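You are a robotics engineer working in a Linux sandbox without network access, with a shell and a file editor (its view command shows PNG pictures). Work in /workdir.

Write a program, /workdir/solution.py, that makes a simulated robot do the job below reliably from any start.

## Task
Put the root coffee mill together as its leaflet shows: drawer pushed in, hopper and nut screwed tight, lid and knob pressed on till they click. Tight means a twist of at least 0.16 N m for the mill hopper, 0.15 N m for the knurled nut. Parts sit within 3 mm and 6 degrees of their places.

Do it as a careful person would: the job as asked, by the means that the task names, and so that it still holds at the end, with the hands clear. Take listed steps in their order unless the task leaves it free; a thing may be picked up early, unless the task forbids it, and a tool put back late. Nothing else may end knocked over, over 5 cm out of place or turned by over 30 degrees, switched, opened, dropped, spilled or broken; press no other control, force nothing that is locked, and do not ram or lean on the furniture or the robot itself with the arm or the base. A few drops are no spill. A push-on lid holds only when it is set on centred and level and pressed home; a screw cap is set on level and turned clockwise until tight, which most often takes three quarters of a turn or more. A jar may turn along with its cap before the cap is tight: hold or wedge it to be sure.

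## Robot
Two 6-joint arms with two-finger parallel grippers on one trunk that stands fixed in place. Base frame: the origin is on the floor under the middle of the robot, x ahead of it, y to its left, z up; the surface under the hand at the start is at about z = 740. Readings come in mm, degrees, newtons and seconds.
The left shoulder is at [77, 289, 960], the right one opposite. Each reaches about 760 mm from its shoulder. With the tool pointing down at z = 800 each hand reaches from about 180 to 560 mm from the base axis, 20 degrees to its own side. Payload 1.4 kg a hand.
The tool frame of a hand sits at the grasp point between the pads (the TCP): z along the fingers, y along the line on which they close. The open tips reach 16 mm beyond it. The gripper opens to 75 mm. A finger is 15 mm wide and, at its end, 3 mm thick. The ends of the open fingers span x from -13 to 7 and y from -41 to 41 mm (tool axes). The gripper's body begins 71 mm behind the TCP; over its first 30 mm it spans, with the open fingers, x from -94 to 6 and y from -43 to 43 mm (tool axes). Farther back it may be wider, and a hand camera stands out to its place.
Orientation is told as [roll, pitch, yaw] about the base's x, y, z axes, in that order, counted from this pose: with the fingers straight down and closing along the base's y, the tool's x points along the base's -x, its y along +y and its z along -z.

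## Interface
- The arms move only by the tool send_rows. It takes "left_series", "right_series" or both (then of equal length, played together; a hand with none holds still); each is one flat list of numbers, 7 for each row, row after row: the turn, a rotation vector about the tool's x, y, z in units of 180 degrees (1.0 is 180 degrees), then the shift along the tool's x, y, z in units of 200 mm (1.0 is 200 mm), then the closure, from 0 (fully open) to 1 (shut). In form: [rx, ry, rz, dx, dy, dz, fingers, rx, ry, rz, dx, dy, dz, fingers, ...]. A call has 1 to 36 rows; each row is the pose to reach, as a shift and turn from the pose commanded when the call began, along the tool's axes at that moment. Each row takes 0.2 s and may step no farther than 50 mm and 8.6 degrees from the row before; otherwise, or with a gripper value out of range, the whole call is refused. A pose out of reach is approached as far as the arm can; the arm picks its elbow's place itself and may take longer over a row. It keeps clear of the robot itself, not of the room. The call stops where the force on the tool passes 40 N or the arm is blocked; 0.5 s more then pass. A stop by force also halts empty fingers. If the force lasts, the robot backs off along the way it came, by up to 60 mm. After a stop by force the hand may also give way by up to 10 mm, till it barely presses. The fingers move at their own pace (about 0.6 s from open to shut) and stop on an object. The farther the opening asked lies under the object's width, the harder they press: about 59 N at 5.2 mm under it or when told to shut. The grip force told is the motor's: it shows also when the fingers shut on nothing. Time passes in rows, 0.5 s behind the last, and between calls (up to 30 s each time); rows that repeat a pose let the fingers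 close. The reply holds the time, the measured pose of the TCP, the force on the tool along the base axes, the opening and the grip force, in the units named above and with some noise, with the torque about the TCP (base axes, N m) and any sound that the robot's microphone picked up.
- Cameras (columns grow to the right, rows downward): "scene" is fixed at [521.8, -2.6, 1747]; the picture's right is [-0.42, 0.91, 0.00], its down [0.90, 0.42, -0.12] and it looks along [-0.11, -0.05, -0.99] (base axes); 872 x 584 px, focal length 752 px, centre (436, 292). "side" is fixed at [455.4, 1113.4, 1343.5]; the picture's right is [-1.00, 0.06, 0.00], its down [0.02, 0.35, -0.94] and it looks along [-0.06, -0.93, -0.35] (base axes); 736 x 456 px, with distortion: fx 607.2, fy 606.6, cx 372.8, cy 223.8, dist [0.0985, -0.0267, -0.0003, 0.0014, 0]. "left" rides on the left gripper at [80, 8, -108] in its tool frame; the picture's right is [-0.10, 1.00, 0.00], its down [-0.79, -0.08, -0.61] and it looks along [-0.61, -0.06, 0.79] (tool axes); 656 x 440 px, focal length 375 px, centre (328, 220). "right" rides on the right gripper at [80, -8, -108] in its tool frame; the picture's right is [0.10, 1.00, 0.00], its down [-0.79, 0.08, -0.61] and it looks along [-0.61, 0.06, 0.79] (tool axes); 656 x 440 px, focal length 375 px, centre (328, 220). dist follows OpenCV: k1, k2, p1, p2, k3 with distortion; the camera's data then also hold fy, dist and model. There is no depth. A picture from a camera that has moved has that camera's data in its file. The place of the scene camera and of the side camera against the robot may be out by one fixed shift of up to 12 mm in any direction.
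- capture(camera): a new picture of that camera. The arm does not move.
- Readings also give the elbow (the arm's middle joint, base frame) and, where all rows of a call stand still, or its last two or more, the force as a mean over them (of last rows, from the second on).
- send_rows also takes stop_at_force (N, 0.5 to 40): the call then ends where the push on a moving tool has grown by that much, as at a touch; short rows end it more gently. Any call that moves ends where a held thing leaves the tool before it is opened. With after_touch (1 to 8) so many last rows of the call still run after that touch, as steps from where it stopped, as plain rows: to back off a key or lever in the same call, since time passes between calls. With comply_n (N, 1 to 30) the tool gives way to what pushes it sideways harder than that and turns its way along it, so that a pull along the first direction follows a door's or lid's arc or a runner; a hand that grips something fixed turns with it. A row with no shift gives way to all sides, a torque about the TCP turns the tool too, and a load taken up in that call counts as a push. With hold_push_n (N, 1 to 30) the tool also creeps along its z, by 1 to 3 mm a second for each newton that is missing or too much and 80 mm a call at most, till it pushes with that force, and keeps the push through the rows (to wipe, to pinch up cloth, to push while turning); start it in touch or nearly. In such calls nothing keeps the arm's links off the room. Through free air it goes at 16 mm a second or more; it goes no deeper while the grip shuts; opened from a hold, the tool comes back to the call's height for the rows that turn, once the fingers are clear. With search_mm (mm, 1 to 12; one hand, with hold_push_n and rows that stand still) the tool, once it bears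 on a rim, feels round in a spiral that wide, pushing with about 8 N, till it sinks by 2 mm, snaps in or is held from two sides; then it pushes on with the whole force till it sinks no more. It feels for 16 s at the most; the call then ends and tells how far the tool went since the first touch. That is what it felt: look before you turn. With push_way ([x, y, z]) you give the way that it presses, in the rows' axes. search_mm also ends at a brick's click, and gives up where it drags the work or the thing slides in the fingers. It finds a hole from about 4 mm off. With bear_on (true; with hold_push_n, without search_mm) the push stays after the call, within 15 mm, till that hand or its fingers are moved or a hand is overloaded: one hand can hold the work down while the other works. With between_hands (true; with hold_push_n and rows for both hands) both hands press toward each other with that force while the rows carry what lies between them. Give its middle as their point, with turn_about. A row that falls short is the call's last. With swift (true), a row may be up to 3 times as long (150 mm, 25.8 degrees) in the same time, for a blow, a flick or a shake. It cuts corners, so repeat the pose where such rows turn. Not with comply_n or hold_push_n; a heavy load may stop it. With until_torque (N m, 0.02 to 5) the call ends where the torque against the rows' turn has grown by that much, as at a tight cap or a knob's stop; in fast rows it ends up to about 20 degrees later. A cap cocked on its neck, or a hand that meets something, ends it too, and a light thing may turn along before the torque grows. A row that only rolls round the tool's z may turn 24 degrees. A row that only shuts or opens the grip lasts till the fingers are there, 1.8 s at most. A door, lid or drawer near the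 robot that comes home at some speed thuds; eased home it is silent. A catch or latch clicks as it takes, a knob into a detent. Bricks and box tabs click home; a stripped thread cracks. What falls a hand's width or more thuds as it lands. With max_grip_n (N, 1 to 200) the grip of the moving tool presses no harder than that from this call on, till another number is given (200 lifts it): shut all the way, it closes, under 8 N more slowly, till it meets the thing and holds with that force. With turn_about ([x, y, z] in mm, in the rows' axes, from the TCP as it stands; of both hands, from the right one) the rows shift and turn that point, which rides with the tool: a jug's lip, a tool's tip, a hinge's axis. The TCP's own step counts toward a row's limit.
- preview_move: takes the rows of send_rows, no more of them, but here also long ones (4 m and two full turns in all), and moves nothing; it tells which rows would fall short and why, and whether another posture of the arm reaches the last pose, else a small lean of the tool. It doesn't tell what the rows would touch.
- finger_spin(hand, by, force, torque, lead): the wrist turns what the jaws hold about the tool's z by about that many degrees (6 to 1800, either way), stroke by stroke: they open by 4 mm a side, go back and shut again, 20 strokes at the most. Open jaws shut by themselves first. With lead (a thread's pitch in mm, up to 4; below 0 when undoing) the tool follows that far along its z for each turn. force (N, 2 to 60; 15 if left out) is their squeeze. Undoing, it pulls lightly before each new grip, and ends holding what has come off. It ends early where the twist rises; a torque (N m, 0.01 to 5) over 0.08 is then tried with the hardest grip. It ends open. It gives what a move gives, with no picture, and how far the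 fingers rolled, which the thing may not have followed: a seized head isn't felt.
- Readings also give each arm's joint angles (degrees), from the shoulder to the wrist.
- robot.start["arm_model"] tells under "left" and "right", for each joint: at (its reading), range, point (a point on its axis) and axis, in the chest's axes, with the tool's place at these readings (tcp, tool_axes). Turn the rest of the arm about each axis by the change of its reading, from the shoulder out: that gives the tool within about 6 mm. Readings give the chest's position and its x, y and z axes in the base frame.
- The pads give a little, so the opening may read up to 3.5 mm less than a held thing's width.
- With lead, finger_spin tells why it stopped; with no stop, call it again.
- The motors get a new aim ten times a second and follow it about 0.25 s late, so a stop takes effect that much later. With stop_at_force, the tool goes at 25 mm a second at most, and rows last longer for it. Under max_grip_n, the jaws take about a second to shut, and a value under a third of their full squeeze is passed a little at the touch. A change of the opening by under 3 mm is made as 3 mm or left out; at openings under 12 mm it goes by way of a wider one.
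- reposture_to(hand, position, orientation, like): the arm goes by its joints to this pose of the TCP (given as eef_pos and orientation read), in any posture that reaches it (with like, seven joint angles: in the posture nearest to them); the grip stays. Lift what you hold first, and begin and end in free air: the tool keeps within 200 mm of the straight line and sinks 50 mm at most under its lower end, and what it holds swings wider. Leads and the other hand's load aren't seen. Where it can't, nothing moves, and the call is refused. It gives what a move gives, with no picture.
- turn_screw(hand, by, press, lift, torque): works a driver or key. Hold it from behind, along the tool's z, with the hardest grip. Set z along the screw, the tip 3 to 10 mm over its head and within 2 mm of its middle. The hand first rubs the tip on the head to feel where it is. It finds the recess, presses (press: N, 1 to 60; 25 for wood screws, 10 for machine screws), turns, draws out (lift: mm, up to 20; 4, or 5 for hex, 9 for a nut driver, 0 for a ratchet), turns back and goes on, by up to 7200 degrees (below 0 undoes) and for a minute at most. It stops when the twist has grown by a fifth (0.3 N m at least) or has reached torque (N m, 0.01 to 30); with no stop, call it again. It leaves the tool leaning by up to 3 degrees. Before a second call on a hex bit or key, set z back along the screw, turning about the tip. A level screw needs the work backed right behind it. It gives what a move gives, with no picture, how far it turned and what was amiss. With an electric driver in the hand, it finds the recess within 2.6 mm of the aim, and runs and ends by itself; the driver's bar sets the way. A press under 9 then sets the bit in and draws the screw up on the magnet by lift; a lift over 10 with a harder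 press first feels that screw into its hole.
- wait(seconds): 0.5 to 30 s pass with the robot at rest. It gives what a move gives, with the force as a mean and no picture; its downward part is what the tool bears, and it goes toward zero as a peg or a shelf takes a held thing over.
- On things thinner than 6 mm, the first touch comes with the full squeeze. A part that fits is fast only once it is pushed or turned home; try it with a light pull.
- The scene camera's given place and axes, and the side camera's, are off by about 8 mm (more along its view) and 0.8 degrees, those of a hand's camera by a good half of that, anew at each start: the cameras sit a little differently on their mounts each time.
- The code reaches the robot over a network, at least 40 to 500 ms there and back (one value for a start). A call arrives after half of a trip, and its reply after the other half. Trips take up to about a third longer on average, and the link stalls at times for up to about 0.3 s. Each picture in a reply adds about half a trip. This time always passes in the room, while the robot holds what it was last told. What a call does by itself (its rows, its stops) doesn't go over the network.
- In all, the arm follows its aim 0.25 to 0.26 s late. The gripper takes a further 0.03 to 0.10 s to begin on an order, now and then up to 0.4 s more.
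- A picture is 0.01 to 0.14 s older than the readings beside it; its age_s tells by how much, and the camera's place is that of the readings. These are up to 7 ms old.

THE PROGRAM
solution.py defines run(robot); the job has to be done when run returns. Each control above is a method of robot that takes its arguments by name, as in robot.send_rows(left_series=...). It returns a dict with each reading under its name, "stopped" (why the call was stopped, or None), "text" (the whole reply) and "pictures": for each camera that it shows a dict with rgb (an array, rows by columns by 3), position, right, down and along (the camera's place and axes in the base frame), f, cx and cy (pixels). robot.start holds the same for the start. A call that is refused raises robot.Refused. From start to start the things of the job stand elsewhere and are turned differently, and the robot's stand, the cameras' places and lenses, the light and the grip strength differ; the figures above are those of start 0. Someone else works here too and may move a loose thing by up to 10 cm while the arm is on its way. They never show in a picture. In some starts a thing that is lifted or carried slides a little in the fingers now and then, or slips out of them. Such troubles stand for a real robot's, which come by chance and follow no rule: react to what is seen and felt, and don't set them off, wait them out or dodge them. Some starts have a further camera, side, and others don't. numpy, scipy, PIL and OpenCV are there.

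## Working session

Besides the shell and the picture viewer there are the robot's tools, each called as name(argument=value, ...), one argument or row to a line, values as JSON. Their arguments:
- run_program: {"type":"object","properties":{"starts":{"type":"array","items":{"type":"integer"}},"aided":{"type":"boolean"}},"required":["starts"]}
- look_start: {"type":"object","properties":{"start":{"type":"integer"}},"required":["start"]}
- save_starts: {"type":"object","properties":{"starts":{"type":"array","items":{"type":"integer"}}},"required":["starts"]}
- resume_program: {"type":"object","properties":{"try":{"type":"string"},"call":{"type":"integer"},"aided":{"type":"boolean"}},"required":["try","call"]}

Start 0 reads:
t: 0.0
left_eef_pos: [310.8, 113.2, 994.1]
left_orientation: [-0.8, 0.2, -0.6]
left_contact_force: [-0.1, -0.2, -0.4]
left_ft_torque: [0.0, -0.02, 0.01]
left_finger_gap: 74.9
left_grip_force: 0.1
left_joint angles: [32.1, 17.0, 0.0, 81.9, 80.9, 89.2, 31.5]
left_elbow: [141.9, 248.1, 1212.0]
right_eef_pos: [301.8, -150.8, 1024.4]
right_orientation: [0.3, -1.4, 0.2]
right_contact_force: [-0.5, -0.2, 0.2]
right_ft_torque: [-0.02, -0.02, 0.01]
right_finger_gap: 74.9
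right_grip_force: 0.1
right_joint angles: [27.8, 10.6, 0.0, 82.6, 85.4, 90.4, 27.5]
right_elbow: [120.9, -267.9, 1219.2]
chest position: [0.1, -0.2, 960.1]
chest axes: [[1.0, 0.0, 0.0], [0.0, 1.0, 0.0], [0.0, 0.0, 1.0]]
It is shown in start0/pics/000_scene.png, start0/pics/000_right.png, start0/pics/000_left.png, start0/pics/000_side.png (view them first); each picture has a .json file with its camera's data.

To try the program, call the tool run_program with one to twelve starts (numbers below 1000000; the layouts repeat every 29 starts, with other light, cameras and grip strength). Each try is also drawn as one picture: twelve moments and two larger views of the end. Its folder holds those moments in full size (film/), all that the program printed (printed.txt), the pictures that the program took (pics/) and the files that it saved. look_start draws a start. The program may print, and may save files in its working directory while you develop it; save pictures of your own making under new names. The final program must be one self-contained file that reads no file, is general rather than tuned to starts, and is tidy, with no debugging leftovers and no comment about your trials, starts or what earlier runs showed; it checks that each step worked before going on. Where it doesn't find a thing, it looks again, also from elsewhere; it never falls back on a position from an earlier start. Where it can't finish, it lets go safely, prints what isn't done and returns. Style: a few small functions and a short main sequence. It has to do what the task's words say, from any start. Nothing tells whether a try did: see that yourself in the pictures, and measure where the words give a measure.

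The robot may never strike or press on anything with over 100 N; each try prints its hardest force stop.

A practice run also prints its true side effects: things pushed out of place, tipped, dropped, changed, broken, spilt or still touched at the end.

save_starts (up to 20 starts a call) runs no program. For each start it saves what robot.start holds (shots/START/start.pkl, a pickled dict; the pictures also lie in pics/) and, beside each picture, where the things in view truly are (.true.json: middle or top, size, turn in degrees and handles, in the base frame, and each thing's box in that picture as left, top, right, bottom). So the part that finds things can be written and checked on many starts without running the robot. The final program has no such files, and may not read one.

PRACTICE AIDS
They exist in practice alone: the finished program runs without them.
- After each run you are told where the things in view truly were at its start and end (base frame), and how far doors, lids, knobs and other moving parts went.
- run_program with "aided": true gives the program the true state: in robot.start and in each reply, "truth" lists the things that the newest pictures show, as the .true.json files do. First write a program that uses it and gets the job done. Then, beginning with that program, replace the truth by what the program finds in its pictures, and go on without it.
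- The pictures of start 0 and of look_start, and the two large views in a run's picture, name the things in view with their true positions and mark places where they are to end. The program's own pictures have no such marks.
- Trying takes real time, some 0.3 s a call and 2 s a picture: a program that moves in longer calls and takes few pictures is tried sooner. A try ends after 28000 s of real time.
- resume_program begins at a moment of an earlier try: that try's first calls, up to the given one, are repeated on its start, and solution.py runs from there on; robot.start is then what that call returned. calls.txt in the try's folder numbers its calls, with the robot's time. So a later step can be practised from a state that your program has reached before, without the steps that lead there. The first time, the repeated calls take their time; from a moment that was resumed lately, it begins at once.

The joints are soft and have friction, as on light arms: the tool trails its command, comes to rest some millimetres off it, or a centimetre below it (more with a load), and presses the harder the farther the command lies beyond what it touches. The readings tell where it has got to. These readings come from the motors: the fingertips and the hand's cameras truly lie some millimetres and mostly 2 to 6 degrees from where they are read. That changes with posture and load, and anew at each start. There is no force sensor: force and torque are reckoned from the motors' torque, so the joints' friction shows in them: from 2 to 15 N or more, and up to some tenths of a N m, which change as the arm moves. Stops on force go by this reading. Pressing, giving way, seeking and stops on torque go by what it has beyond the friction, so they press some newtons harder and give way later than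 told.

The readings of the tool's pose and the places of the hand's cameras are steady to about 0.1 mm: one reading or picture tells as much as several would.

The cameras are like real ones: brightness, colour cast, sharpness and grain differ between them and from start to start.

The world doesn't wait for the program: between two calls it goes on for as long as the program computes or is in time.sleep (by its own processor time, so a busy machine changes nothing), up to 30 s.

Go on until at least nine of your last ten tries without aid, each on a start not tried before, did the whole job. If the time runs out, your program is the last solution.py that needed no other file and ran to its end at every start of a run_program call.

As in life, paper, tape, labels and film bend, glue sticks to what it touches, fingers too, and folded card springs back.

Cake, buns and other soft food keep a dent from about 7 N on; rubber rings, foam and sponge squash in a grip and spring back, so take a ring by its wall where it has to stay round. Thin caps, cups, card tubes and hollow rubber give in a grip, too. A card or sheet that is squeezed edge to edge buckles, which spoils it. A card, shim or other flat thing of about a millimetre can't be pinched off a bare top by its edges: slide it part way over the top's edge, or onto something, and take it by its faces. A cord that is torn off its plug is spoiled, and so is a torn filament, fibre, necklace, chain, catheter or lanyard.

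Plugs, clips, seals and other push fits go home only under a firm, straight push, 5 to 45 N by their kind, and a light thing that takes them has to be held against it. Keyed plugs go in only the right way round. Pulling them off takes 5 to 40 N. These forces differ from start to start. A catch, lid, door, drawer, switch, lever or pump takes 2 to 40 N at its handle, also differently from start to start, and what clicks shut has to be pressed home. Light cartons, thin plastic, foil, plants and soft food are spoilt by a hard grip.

```bash
cd /workdir; ls -laR . | head -60; cat start0/pics/*.json; nproc; free -g; python3 -c "import cv2, scipy, numpy; print(cv2.__version__, scipy.__version__, numpy.__version__)"
```

```text
.:
total 16
drwxr-xr-x  4 agent agent 4096 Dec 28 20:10 .
drwxr-xr-x 22 root  root  4096 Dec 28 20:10 ..
drwxr-xr-x  2 agent agent 4096 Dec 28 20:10 pics
drwxr-xr-x  3 agent agent 4096 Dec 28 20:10 start0

./pics:
total 8
drwxr-xr-x 2 agent agent 4096 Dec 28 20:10 .
drwxr-xr-x 4 agent agent 4096 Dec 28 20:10 ..

./start0:
total 12
drwxr-xr-x 3 agent agent 4096 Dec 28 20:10 .
drwxr-xr-x 4 agent agent 4096 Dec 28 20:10 ..
drwxr-xr-x 2 agent agent 4096 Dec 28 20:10 pics

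./start0/pics:
total 2200
drwxr-xr-x 2 agent agent   4096 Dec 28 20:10 .
drwxr-xr-x 3 agent agent   4096 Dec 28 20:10 ..
-rw-r--r-- 1 agent agent    198 Jan  1  1970 000_left.json
-rw-r--r-- 1 agent agent 465103 Jan  1  1970 000_left.png
-rw-r--r-- 1 agent agent    196 Jan  1  1970 000_right.json
-rw-r--r-- 1 agent agent 442039 Jan  1  1970 000_right.png
-rw-r--r-- 1 agent agent    194 Jan  1  1970 000_scene.json
-rw-r--r-- 1 agent agent 731776 Jan  1  1970 000_scene.png
-rw-r--r-- 1 agent agent    276 Jan  1  1970 000_side.json
-rw-r--r-- 1 agent agent 582144 Jan  1  1970 000_side.png
{"position": [230.9, 123.2, 1102.4], "right": [0.1092, 0.9939, -0.0144], "down": [0.7888, -0.0779, 0.6096], "along": [0.6048, -0.0779, -0.7925], "f": 374.7, "cx": 328.0, "cy": 220.0, "age_s": 0.024}{"position": [219.6, -159.6, 1130.5], "right": [-0.1017, 0.9948, 0.0028], "down": [0.772, 0.0771, 0.6309], "along": [0.6274, 0.0663, -0.7758], "f": 374.7, "cx": 328.0, "cy": 220.0, "age_s": 0.024}{"position": [521.8, -2.6, 1747.0], "right": [-0.423, 0.9061, 0.0], "down": [0.8999, 0.4201, -0.1173], "along": [-0.1063, -0.0496, -0.9931], "f": 752.4, "cx": 436.0, "cy": 292.0, "age_s": 0.106}{"position": [455.4, 1113.4, 1343.5], "right": [-0.9981, 0.0622, 0.0], "down": [0.0219, 0.3507, -0.9362], "along": [-0.0583, -0.9344, -0.3513], "f": 607.2, "cx": 372.8, "cy": 223.8, "fy": 606.6, "dist": [0.0985, -0.0267, -0.0003, 0.0014, 0], "model": "radial", "age_s": 0.079}2
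               total        used        free      shared  buff/cache   available
Mem:               3           0           3           0           0           3
Swap:              0           0           0
4.12.0 1.16.1 2.3.5
```

View /workdir/start0/pics/000_scene.png

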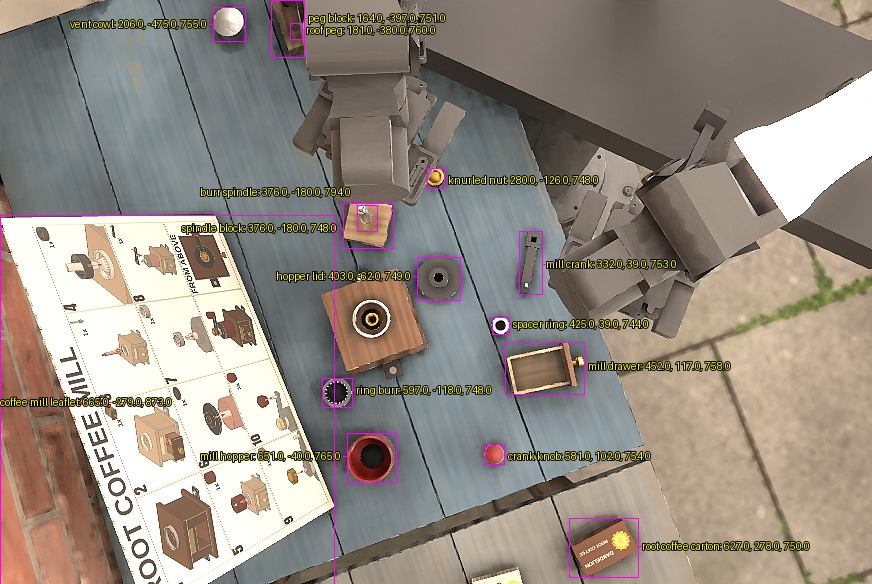

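View /workdir/start0/pics/000_right.png

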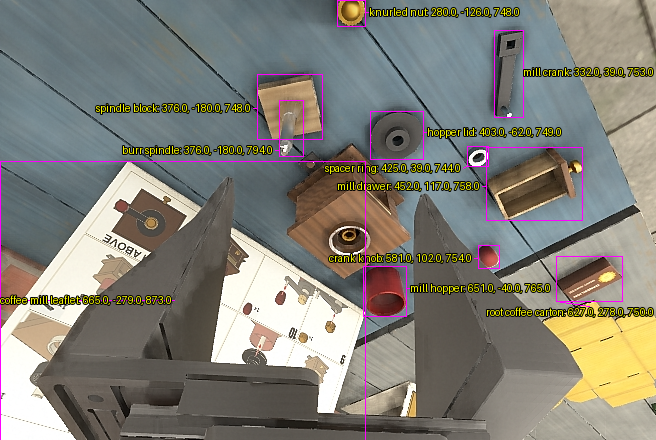

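View /workdir/start0/pics/000_left.png

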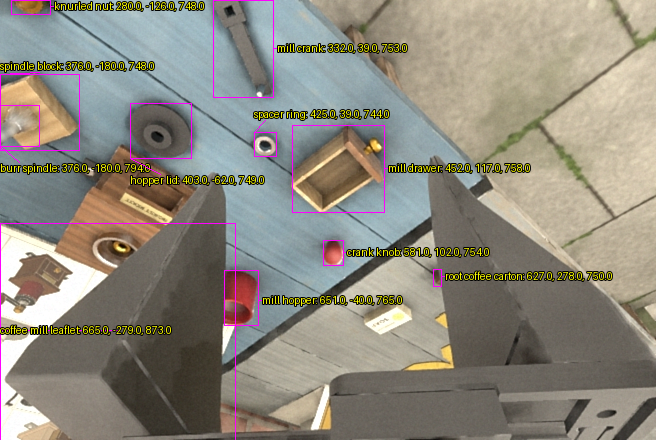

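View /workdir/start0/pics/000_side.png

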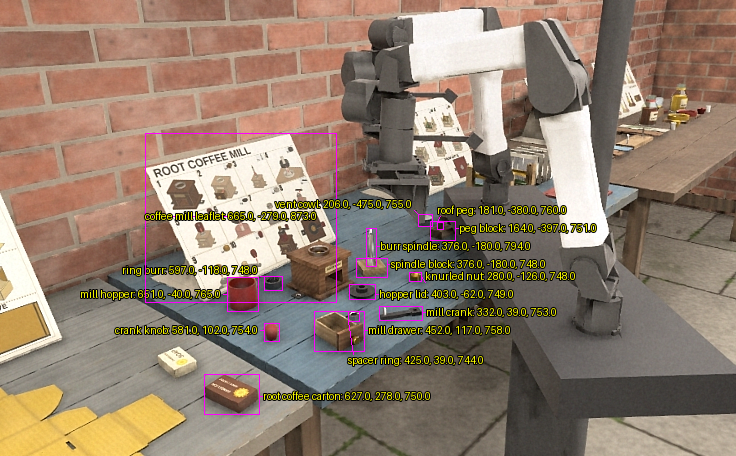

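save_starts(
  starts=[0,1,2,3,4,5,6,7,8,9,10,11,12,13,14],
)

```text
shots/0: start.pkl, pics/000_scene.true.json, pics/000_right.true.json, pics/000_left.true.json, pics/000_side.true.json
shots/1: start.pkl, pics/000_scene.true.json, pics/000_right.true.json, pics/000_left.true.json, pics/000_side.true.json
shots/2: start.pkl, pics/000_scene.true.json, pics/000_right.true.json, pics/000_left.true.json, pics/000_side.true.json
shots/3: start.pkl, pics/000_scene.true.json, pics/000_right.true.json, pics/000_left.true.json, pics/000_side.true.json
shots/4: start.pkl, pics/000_scene.true.json, pics/000_right.true.json, pics/000_left.true.json, pics/000_side.true.json
shots/5: start.pkl, pics/000_scene.true.json, pics/000_right.true.json, pics/000_left.true.json, pics/000_side.true.json
shots/6: start.pkl, pics/000_scene.true.json, pics/000_right.true.json, pics/000_left.true.json, pics/000_side.true.json
shots/7: start.pkl, pics/000_scene.true.json, pics/000_right.true.json, pics/000_left.true.json, pics/000_side.true.json
shots/8: start.pkl, pics/000_scene.true.json, pics/000_right.true.json, pics/000_left.true.json, pics/000_side.true.json
shots/9: start.pkl, pics/000_scene.true.json, pics/000_right.true.json, pics/000_left.true.json, pics/000_side.true.json
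shots/10: start.pkl, pics/000_scene.true.json, pics/000_right.true.json, pics/000_left.true.json, pics/000_side.true.json
shots/11: start.pkl, pics/000_scene.true.json, pics/000_right.true.json, pics/000_left.true.json, pics/000_side.true.json
shots/12: start.pkl, pics/000_scene.true.json, pics/000_right.true.json, pics/000_left.true.json, pics/000_side.true.json
shots/13: start.pkl, pics/000_scene.true.json, pics/000_right.true.json, pics/000_left.true.json, pics/000_side.true.json
shots/14: start.pkl, pics/000_scene.true.json, pics/000_right.true.json, pics/000_left.true.json, pics/000_side.true.json
```

```bash
cd /workdir; ls shots/0 shots/0/pics; python3 -c "
import json,pickle
d=json.load(open('shots/0/pics/000_scene.true.json'))
print(json.dumps(d,indent=0)[:100])
for x in (d if isinstance(d,list) else d.items()): print(x)
s=pickle.load(open('shots/0/start.pkl','rb'))
for k,v in s.items():
    if k!='pictures': print(k,':',v)
    else:
        for c,p in v.items(): print(c,{a:(b if a!='rgb' else b.shape) for a,b in p.items()})
"
```

```text
shots/0:
pics
start.pkl

shots/0/pics:
000_left.json
000_left.png
000_left.true.json
000_right.json
000_right.png
000_right.true.json
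000_scene.json
000_scene.png
000_scene.true.json
000_side.json
000_side.png
000_side.true.json
{
"time_s": 0.0,
"things": [
{
"name": "mill drawer",
"centre": [
452.0,
117.0,
758.0
],
"size": [
5
('time_s', 0.0)
('things', [{'name': 'mill drawer', 'centre': [452.0, 117.0, 758.0], 'size': [58.0, 98.0, 36.0], 'yaw': -143.0, 'tilt': 0, 'foot_top_z': [740.0, 776.0], 'box': [505, 342, 584, 394]}, {'name': 'burr spindle', 'centre': [376.0, -180.0, 794.0], 'size': [25.0, 25.0, 103.0], 'yaw': -166.0, 'tilt': 0, 'foot_top_z': [742.0, 845.0], 'box': [357, 205, 377, 231]}, {'name': 'ring burr', 'centre': [597.0, -118.0, 748.0], 'size': [38.0, 38.0, 16.0], 'yaw': 80.0, 'tilt': 0, 'foot_top_z': [740.0, 756.0], 'box': [322, 378, 352, 407]}, {'name': 'spacer ring', 'centre': [425.0, 39.0, 744.0], 'size': [22.0, 22.0, 9.0], 'yaw': -42.0, 'tilt': 0, 'foot_top_z': [740.0, 749.0], 'box': [492, 317, 509, 334]}, {'name': 'mill crank', 'centre': [332.0, 39.0, 753.0], 'size': [84.0, 20.0, 26.0], 'yaw': 14.0, 'tilt': 0, 'foot_top_z': [740.0, 765.0], 'box': [519, 231, 542, 294]}, {'name': 'mill hopper', 'centre': [651.0, -40.0, 765.0], 'size': [58.0, 58.0, 50.0], 'yaw': -172.0, 'tilt': 0, 'foot_top_z': [740.0, 790.0], 'box': [347, 433, 396, 483]}, {'name': 'hopper lid', 'centre': [403.0, -62.0, 749.0], 'size': [58.0, 58.0, 18.0], 'yaw': -170.0, 'tilt': 0, 'foot_top_z': [740.0, 758.0], 'box': [417, 257, 460, 300]}, {'name': 'knurled nut', 'centre': [280.0, -126.0, 748.0], 'size': [25.0, 25.0, 17.0], 'yaw': 88.0, 'tilt': 0, 'foot_top_z': [740.0, 757.0], 'box': [427, 168, 444, 188]}, {'name': 'crank knob', 'centre': [581.0, 102.0, 754.0], 'size': [25.0, 25.0, 29.0], 'yaw': -159.0, 'tilt': 0, 'foot_top_z': [740.0, 769.0], 'box': [485, 444, 504, 464]}, {'name': 'spindle block', 'centre': [376.0, -180.0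, 748.0], 'size': [56.0, 56.0, 17.0], 'yaw': -166.0, 'tilt': 0, 'foot_top_z': [740.0, 757.0], 'box': [343, 203, 393, 248]}, {'name': 'roof peg', 'centre': [181.0, -380.0, 760.0], 'size': [16.0, 16.0, 36.0], 'yaw': -135.0, 'tilt': 0, 'foot_top_z': [742.0, 778.0], 'box': [290, 23, 302, 39]}, {'name': 'peg block', 'centre': [164.0, -397.0, 751.0], 'size': [85.0, 40.0, 22.0], 'yaw': -135.0, 'tilt': 0, 'foot_top_z': [740.0, 762.0], 'box': [271, 0, 304, 57]}, {'name': 'coffee mill leaflet', 'centre': [665.0, -279.0, 873.0], 'size': [420.0, 193.0, 265.0], 'yaw': -131.0, 'tilt': 0, 'foot_top_z': [740.0, 1005.0], 'box': [0, 215, 334, 584]}, {'name': 'vent cowl', 'centre': [206.0, -475.0, 755.0], 'size': [42.0, 42.0, 30.0], 'yaw': -135.0, 'tilt': 0, 'foot_top_z': [740.0, 770.0], 'box': [213, 7, 245, 41]}, {'name': 'root coffee carton', 'centre': [627.0, 278.0, 750.0], 'size': [75.0, 42.0, 20.0], 'yaw': -38.0, 'tilt': 0, 'foot_top_z': [740.0, 760.0], 'box': [569, 518, 638, 577]}])
stopped : None
text : t: 0.0
left_eef_pos: [310.8, 113.2, 994.1]
left_orientation: [-0.8, 0.2, -0.6]
left_contact_force: [-0.1, -0.2, -0.4]
left_ft_torque: [0.0, -0.02, 0.01]
left_finger_gap: 74.9
left_grip_force: 0.1
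left_joint angles: [32.1, 17.0, 0.0, 81.9, 80.9, 89.2, 31.5]
left_elbow: [141.9, 248.1, 1212.0]
right_eef_pos: [301.8, -150.8, 1024.4]
right_orientation: [0.3, -1.4, 0.2]
right_contact_force: [-0.5, -0.2, 0.2]
right_ft_torque: [-0.02, -0.02, 0.01]
right_finger_gap: 74.9
right_grip_force: 0.1
right_joint angles: [27.8, 10.6, 0.0, 82.6, 85.4, 90.4, 27.5]
right_elbow: [120.9, -267.9, 1219.2]
chest position: [0.1, -0.2, 960.1]
chest axes: [[1.0, 0.0, 0.0], [0.0, 1.0, 0.0], [0.0, 0.0, 1.0]]
t : 0.0
left_eef_pos : [310.8, 113.2, 994.1]
left_orientation : [-0.8, 0.2, -0.6]
left_contact_force : [-0.1, -0.2, -0.4]
left_ft_torque : [0.0, -0.02, 0.01]
left_finger_gap : 74.9
left_grip_force : 0.1
left_joint angles : [32.1, 17.0, 0.0, 81.9, 80.9, 89.2, 31.5]
left_elbow : [141.9, 248.1, 1212.0]
right_eef_pos : [301.8, -150.8, 1024.4]
right_orientation : [0.3, -1.4, 0.2]
right_contact_force : [-0.5, -0.2, 0.2]
right_ft_torque : [-0.02, -0.02, 0.01]
right_finger_gap : 74.9
right_grip_force : 0.1
right_joint angles : [27.8, 10.6, 0.0, 82.6, 85.4, 90.4, 27.5]
right_elbow : [120.9, -267.9, 1219.2]
chest position : [0.1, -0.2, 960.1]
chest axes : [[1.0, 0.0, 0.0], [0.0, 1.0, 0.0], [0.0, 0.0, 1.0]]
scene {'position': array([ 521.8,   -2.6, 1747. ]), 'right': array([-0.423 ,  0.9061,  0.    ]), 'down': array([ 0.8999,  0.4201, -0.1173]), 'along': array([-0.1063, -0.0496, -0.9931]), 'f': 752.4, 'cx': 436.0, 'cy': 292.0, 'age_s': 0.106, 'rgb': (584, 872, 3)}
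right {'position': array([ 219.6, -159.6, 1130.5]), 'right': array([-0.1017,  0.9948,  0.0028]), 'down': array([0.772 , 0.0771, 0.6309]), 'along': array([ 0.6274,  0.0663, -0.7758]), 'f': 374.7, 'cx': 328.0, 'cy': 220.0, 'age_s': 0.024, 'rgb': (440, 656, 3)}
left {'position': array([ 230.9,  123.2, 1102.4]), 'right': array([ 0.1092,  0.9939, -0.0144]), 'down': array([ 0.7888, -0.0779,  0.6096]), 'along': array([ 0.6048, -0.0779, -0.7925]), 'f': 374.7, 'cx': 328.0, 'cy': 220.0, 'age_s': 0.024, 'rgb': (440, 656, 3)}
side {'position': array([ 455.4, 1113.4, 1343.5]), 'right': array([-0.9981,  0.0622,  0.    ]), 'down': array([ 0.0219,  0.3507, -0.9362]), 'along': array([-0.0583, -0.9344, -0.3513]), 'f': 607.2, 'cx': 372.8, 'cy': 223.8, 'fy': 606.6, 'dist': array([ 0.0985, -0.0267, -0.0003,  0.0014,  0.    ]), 'model': 'radial', 'age_s': 0.079, 'rgb': (456, 736, 3)}
arm_model : {'left': {'at': [32.1, 16.99, 0.0, 81.86, 80.93, 89.24, 31.46], 'range': [[-148.0, 173.0], [-88.0, 118.0], [0.0, 0.0], [2.0, 175.0], [-88.0, 88.0], [2.0, 178.0], [-118.0, 118.0]], 'point': [[60.0, 300.0, -40.9], [76.9, 289.4, 0.0], [76.9, 289.4, 0.0], [142.3, 248.4, 252.5], [355.2, 114.8, 274.1], [388.9, 93.7, 200.2], [355.3, 114.2, 164.8]], 'axis': [[0.0, 0.0, -1.0], [0.5313, 0.8472, 0.0], [0.0, 0.0, 0.0], [0.5313, 0.8472, 0.0], [0.5313, 0.8472, 0.0], [0.8472, -0.5313, 0.0039], [0.0038, 0.0133, 0.9999]], 'slides': [False, False, False, False, False, False, False], 'tcp': [310.8, 113.0, 34.0], 'tool_axes': [[-0.9999, 0.0112, 0.0036], [0.0111, 0.9999, -0.0133], [-0.0038, -0.0133, -0.9999]]}, 'right': {'at': [27.79, 10.64, 0.0, 82.59, 85.38, 90.36, 27.54], 'range': [[-148.0, 173.0], [-88.0, 118.0], [0.0, 0.0], [2.0, 175.0], [-88.0, 88.0], [2.0, 178.0], [-118.0, 118.0]], 'point': [[60.0, -300.0, -40.9],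 [77.7, -290.7, 0.0], [77.7, -290.7, 0.0], [120.8, -267.9, 259.5], [340.2, -152.3, 305.6], [376.7, -133.1, 232.5], [342.7, -151.3, 196.3]], 'axis': [[0.0, 0.0, 1.0], [-0.4662, 0.8847, 0.0], [0.0, 0.0, 0.0], [-0.4662, 0.8847, 0.0], [-0.4662, 0.8847, 0.0], [-0.8844, -0.466, -0.0242], [0.0244, 0.0057, -0.9997]], 'slides': [False, False, False, False, False, False, False], 'tcp': [301.9, -150.7, 64.3], 'tool_axes': [[-0.9997, -0.0042, -0.0244], [-0.0044, 1.0, 0.0056], [0.0244, 0.0057, -0.9997]]}}
```

save_starts(
  starts=[15,16,17,18,19,20,21,22,23,24,25,26,27,28],
)

```text
shots/15: start.pkl, pics/000_scene.true.json, pics/000_right.true.json, pics/000_left.true.json, pics/000_side.true.json
shots/16: start.pkl, pics/000_scene.true.json, pics/000_right.true.json, pics/000_left.true.json, pics/000_side.true.json
shots/17: start.pkl, pics/000_scene.true.json, pics/000_right.true.json, pics/000_left.true.json, pics/000_side.true.json
shots/18: start.pkl, pics/000_scene.true.json, pics/000_right.true.json, pics/000_left.true.json, pics/000_side.true.json
shots/19: start.pkl, pics/000_scene.true.json, pics/000_right.true.json, pics/000_left.true.json, pics/000_side.true.json
shots/20: start.pkl, pics/000_scene.true.json, pics/000_right.true.json, pics/000_left.true.json, pics/000_side.true.json
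shots/21: start.pkl, pics/000_scene.true.json, pics/000_right.true.json, pics/000_left.true.json, pics/000_side.true.json
shots/22: start.pkl, pics/000_scene.true.json, pics/000_right.true.json, pics/000_left.true.json, pics/000_side.true.json
shots/23: start.pkl, pics/000_scene.true.json, pics/000_right.true.json, pics/000_left.true.json, pics/000_side.true.json
shots/24: start.pkl, pics/000_scene.true.json, pics/000_right.true.json, pics/000_left.true.json, pics/000_side.true.json
shots/25: start.pkl, pics/000_scene.true.json, pics/000_right.true.json, pics/000_left.true.json, pics/000_side.true.json
shots/26: start.pkl, pics/000_scene.true.json, pics/000_right.true.json, pics/000_left.true.json, pics/000_side.true.json
shots/27: start.pkl, pics/000_scene.true.json, pics/000_right.true.json, pics/000_left.true.json, pics/000_side.true.json
shots/28: start.pkl, pics/000_scene.true.json, pics/000_right.true.json, pics/000_left.true.json, pics/000_side.true.json
```

```bash
cd /workdir; cat > /tmp/m.py <<'E'
import cv2,numpy as np,sys
for g in range(5):
    ims=[]
    for s in range(g*6,g*6+6):
        im=cv2.imread(f'shots/{s}/pics/000_scene.png')
        if im is None: im=np.zeros((584,872,3),np.uint8)
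        im=cv2.resize(im,(872,584))
        cv2.putText(im,str(s),(10,40),0,1.4,(0,255,0),3)
        ims.append(im)
    m=np.vstack([np.hstack(ims[i:i+2]) for i in (0,2,4)])
    cv2.imwrite(f'/tmp/scenes{g}.png',m)
E
python3 /tmp/m.py; python3 - <<'E'
import json,pickle,numpy as np
names=['mill drawer','burr spindle','ring burr','spacer ring','mill crank','mill hopper','hopper lid','knurled nut','crank knob','spindle block','coffee mill leaflet']
allnames=set()
for s in range(29):
    T={}
    for c in ['scene','left','right','side']:
        try: d=json.load(open(f'/workdir/shots/{s}/pics/000_{c}.true.json'))
        except: continue
        for t in d['things']: T[t['name']]=t
    allnames|=set(T)
    print(s,' | '.join(f"{n.split()[-1][:6]} {T[n]['centre'][0]:.0f},{T[n]['centre'][1]:.0f},{T[n]['yaw']:.0f}" if n in T else n+' ?' for n in names))
print(allnames)
E
```

```text
0 drawer 452,117,-143 | spindl 376,-180,-166 | burr 597,-118,80 | ring 425,39,-42 | crank 332,39,14 | hopper 651,-40,-172 | lid 403,-62,-170 | nut 280,-126,88 | knob 581,102,-159 | block 376,-180,-166 | leafle 665,-279,-131
1 drawer 339,186,-129 | spindl 550,-151,-86 | burr 532,205,-170 | ring 426,-133,165 | crank 390,-3,105 | hopper 639,-28,43 | lid 307,-96,22 | nut 455,136,28 | knob 598,131,-83 | spindle block ? | coffee mill leaflet ?
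2 drawer 594,237,114 | spindl 535,-161,-94 | burr 461,129,80 | ring 599,-144,-40 | crank 433,-212,153 | hopper 379,152,7 | lid 359,22,76 | nut 571,118,138 | knob 390,-68,150 | spindle block ? | coffee mill leaflet ?
3 drawer 576,80,-179 | spindl 497,-313,-143 | burr 437,-264,63 | ring 313,-37,108 | crank 290,-202,-73 | hopper 666,-25,133 | lid 323,-309,-169 | nut 407,-61,39 | knob 482,12,-104 | block 497,-313,-143 | coffee mill leaflet ?
4 drawer 367,100,-112 | spindl 627,-8,-101 | burr 543,-199,-101 | ring 298,-69,-39 | crank 378,-26,68 | hopper 631,213,12 | lid 467,-107,59 | nut 505,319,173 | knob 494,232,141 | block 627,-8,-101 | coffee mill leaflet ?
5 drawer 527,46,173 | spindl 398,-218,-137 | burr 291,-146,138 | ring 447,-375,-132 | crank 417,-294,63 | hopper 661,-66,131 | lid 430,-78,52 | nut 618,-115,-143 | knob 321,-235,76 | block 398,-218,-137 | coffee mill leaflet ?
6 drawer 681,-57,60 | spindl 438,-216,-113 | burr 376,-274,104 | ring 398,-96,28 | crank 322,-118,-92 | hopper 624,-173,139 | lid 480,31,112 | nut 324,-10,157 | knob 581,18,-86 | block 438,-216,-113 | leafle 720,-305,-132
7 drawer 427,-162,-10 | spindl 474,-268,-166 | burr 543,6,-86 | ring 672,-116,-37 | crank 518,131,-25 | hopper 654,17,-94 | lid 363,-300,-169 | nut 284,-32,-166 | knob 439,67,171 | block 474,-268,-166 | leafle 676,-308,-138
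8 drawer 511,97,46 | spindl 423,-150,-164 | burr 485,-316,98 | ring 387,-255,42 | crank 443,32,-54 | hopper 672,-91,130 | lid 357,-8,-66 | nut 649,47,9 | knob 608,160,120 | block 423,-150,-164 | coffee mill leaflet ?
9 drawer 537,79,-68 | spindl 388,-200,-161 | burr 418,160,65 | ring 424,-102,-90 | crank 535,-209,-92 | hopper 670,113,-33 | lid 380,-4,162 | nut 470,-14,133 | knob 504,213,-54 | block 388,-200,-161 | coffee mill leaflet ?
10 drawer 295,358,93 | spindl 428,176,-95 | burr 258,455,98 | ring 266,167,129 | crank 318,99,96 | hopper 458,469,106 | lid 452,17,161 | nut 373,478,-122 | knob 524,305,98 | block 428,176,-95 | coffee mill leaflet ?
11 drawer 221,458,-149 | spindl 523,223,-102 | burr 207,267,170 | ring 438,241,128 | crank 322,142,-36 | hopper 351,480,114 | lid 302,258,152 | nut 568,517,160 | knob 447,492,-160 | spindle block ? | coffee mill leaflet ?
12 drawer 389,-23,102 | spindl 552,-108,-74 | burr 545,163,53 | ring 647,-139,38 | crank 440,-155,89 | hopper 356,147,-138 | lid 325,-158,52 | nut 418,242,-169 | knob 260,21,130 | block 552,-108,-74 | coffee mill leaflet ?
13 drawer 556,115,-55 | spindl 388,-169,-137 | burr 435,-247,114 | ring 293,-234,-64 | crank 228,-123,74 | hopper 656,58,172 | lid 345,1,14 | nut 398,-94,-137 | knob 618,-87,18 | block 388,-169,-137 | leafle 700,-238,-126
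14 drawer 657,-184,-70 | spindl 434,-202,-148 | burr 357,-158,-44 | ring 431,42,-163 | crank 500,152,85 | hopper 553,-294,114 | lid 253,-122,-58 | nut 659,-52,168 | knob 419,-117,77 | block 434,-202,-148 | coffee mill leaflet ?
15 drawer 379,460,-116 | spindl 590,156,-70 | burr 510,206,-54 | ring 469,41,-35 | crank 546,496,44 | hopper 426,258,34 | lid 335,142,31 | nut 342,326,60 | knob 648,395,-72 | spindle block ? | coffee mill leaflet ?
16 drawer 495,37,101 | spindl 484,-286,-132 | burr 684,-82,38 | ring 520,-222,-95 | crank 348,-206,-39 | hopper 585,-163,81 | lid 212,-116,84 | nut 361,91,46 | knob 421,136,129 | block 484,-286,-132 | coffee mill leaflet ?
17 drawer 522,336,95 | spindl 339,283,-93 | burr 469,253,-56 | ring 318,402,-137 | crank 323,115,178 | hopper 351,607,-56 | lid 243,455,0 | nut 346,495,79 | knob 541,503,61 | block 339,283,-93 | coffee mill leaflet ?
18 drawer 631,57,45 | spindl 423,-307,-146 | burr 448,-41,-3 | ring 225,-143,5 | crank 382,-110,156 | hopper 754,-90,-67 | lid 558,-255,-131 | nut 548,44,167 | knob 408,64,79 | block 423,-307,-146 | coffee mill leaflet ?
19 drawer 489,134,14 | spindl 636,173,-102 | burr 657,389,-67 | ring 417,89,164 | crank 469,440,-130 | hopper 575,520,-23 | lid 381,333,-140 | nut 433,550,96 | knob 397,442,10 | spindle block ? | coffee mill leaflet ?
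20 drawer 507,41,-159 | spindl 413,-245,-140 | burr 334,-356,-112 | ring 184,-105,13 | crank 388,83,-128 | hopper 624,-2,138 | lid 240,-166,-69 | nut 703,-45,-21 | knob 381,-65,-165 | block 413,-245,-140 | leafle 602,-357,-132
21 drawer 369,71,-146 | spindl 473,-233,-125 | burr 221,-218,55 | ring 376,-78,-161 | crank 462,5,149 | hopper 594,-7,152 | lid 324,-276,154 | nut 556,-179,13 | knob 292,-16,25 | block 473,-233,-125 | leafle 667,-286,-135
22 drawer 434,115,168 | spindl 623,-198,-106 | burr 541,91,-75 | ring 355,-146,-119 | crank 377,-75,29 | hopper 656,50,97 | lid 487,-159,20 | nut 711,164,-143 | knob 480,-30,122 | block 623,-198,-106 | coffee mill leaflet ?
23 drawer 398,2,71 | spindl 395,-219,-112 | burr 274,-314,-172 | ring 361,-100,-45 | crank 502,138,-27 | hopper 613,25,-141 | lid 252,-139,-149 | nut 599,-130,76 | knob 513,8,-163 | block 395,-219,-112 | leafle 670,-286,-137
24 drawer 484,-17,-83 | spindl 358,-293,-154 | burr 301,-128,29 | ring 273,-83,-40 | crank 207,-91,125 | hopper 308,14,1 | lid 501,-256,157 | nut 526,124,35 | knob 234,-37,-51 | block 358,-293,-154 | leafle 612,-368,-133
25 drawer 573,75,0 | spindl 409,-311,-168 | burr 372,-85,-81 | ring 327,-36,-11 | crank 307,-382,-89 | hopper 483,-25,72 | lid 348,-233,74 | nut 593,-78,49 | knob 451,131,-95 | block 409,-311,-168 | leafle 620,-372,-142
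26 drawer 542,2,-119 | spindl 404,-223,-133 | burr 314,-61,-160 | ring 451,-189,63 | crank 395,70,44 | hopper 644,-111,50 | lid 496,-297,121 | nut 442,-20,106 | knob 638,63,-108 | block 404,-223,-133 | coffee mill leaflet ?
27 drawer 294,-131,161 | spindl 440,-324,-101 | burr 203,-221,-22 | ring 604,-110,137 | crank 327,0,161 | hopper 569,13,-4 | lid 507,-260,113 | nut 427,-33,-14 | knob 460,198,-2 | block 440,-324,-101 | leafle 666,-325,-133
28 drawer 645,9,58 | spindl 428,-296,-151 | burr 543,-271,-143 | ring 383,-213,9 | crank 312,-120,12 | hopper 699,-121,20 | lid 536,81,58 | nut 595,-227,-113 | knob 450,-83,161 | spindle block ? | coffee mill leaflet ?
{'roof peg', 'safe roof', 'yellow mailer right inner wall', 'yellow mailer right outer wall', 'mesh screen', 'yellow mailer right front ear', 'spacer ring', 'root drying tray', 'root coffee carton', 'ring burr', 'hopper lid', 'yellow mailer front wall', 'spindle block', 'yellow mailer right wall top', 'vent cowl', 'leaf drying tray', 'mill hopper', 'knurled nut', 'coffee mill leaflet', 'wrapped soap', 'peg block', 'crank knob', 'burr spindle', 'flower drying tray', 'mill drawer', 'mill crank'}[ WARN:0@0.962] global loadsave.cpp:275 findDecoder imread_('shots/29/pics/000_scene.png'): can't open/read file: check file path/integrity
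```

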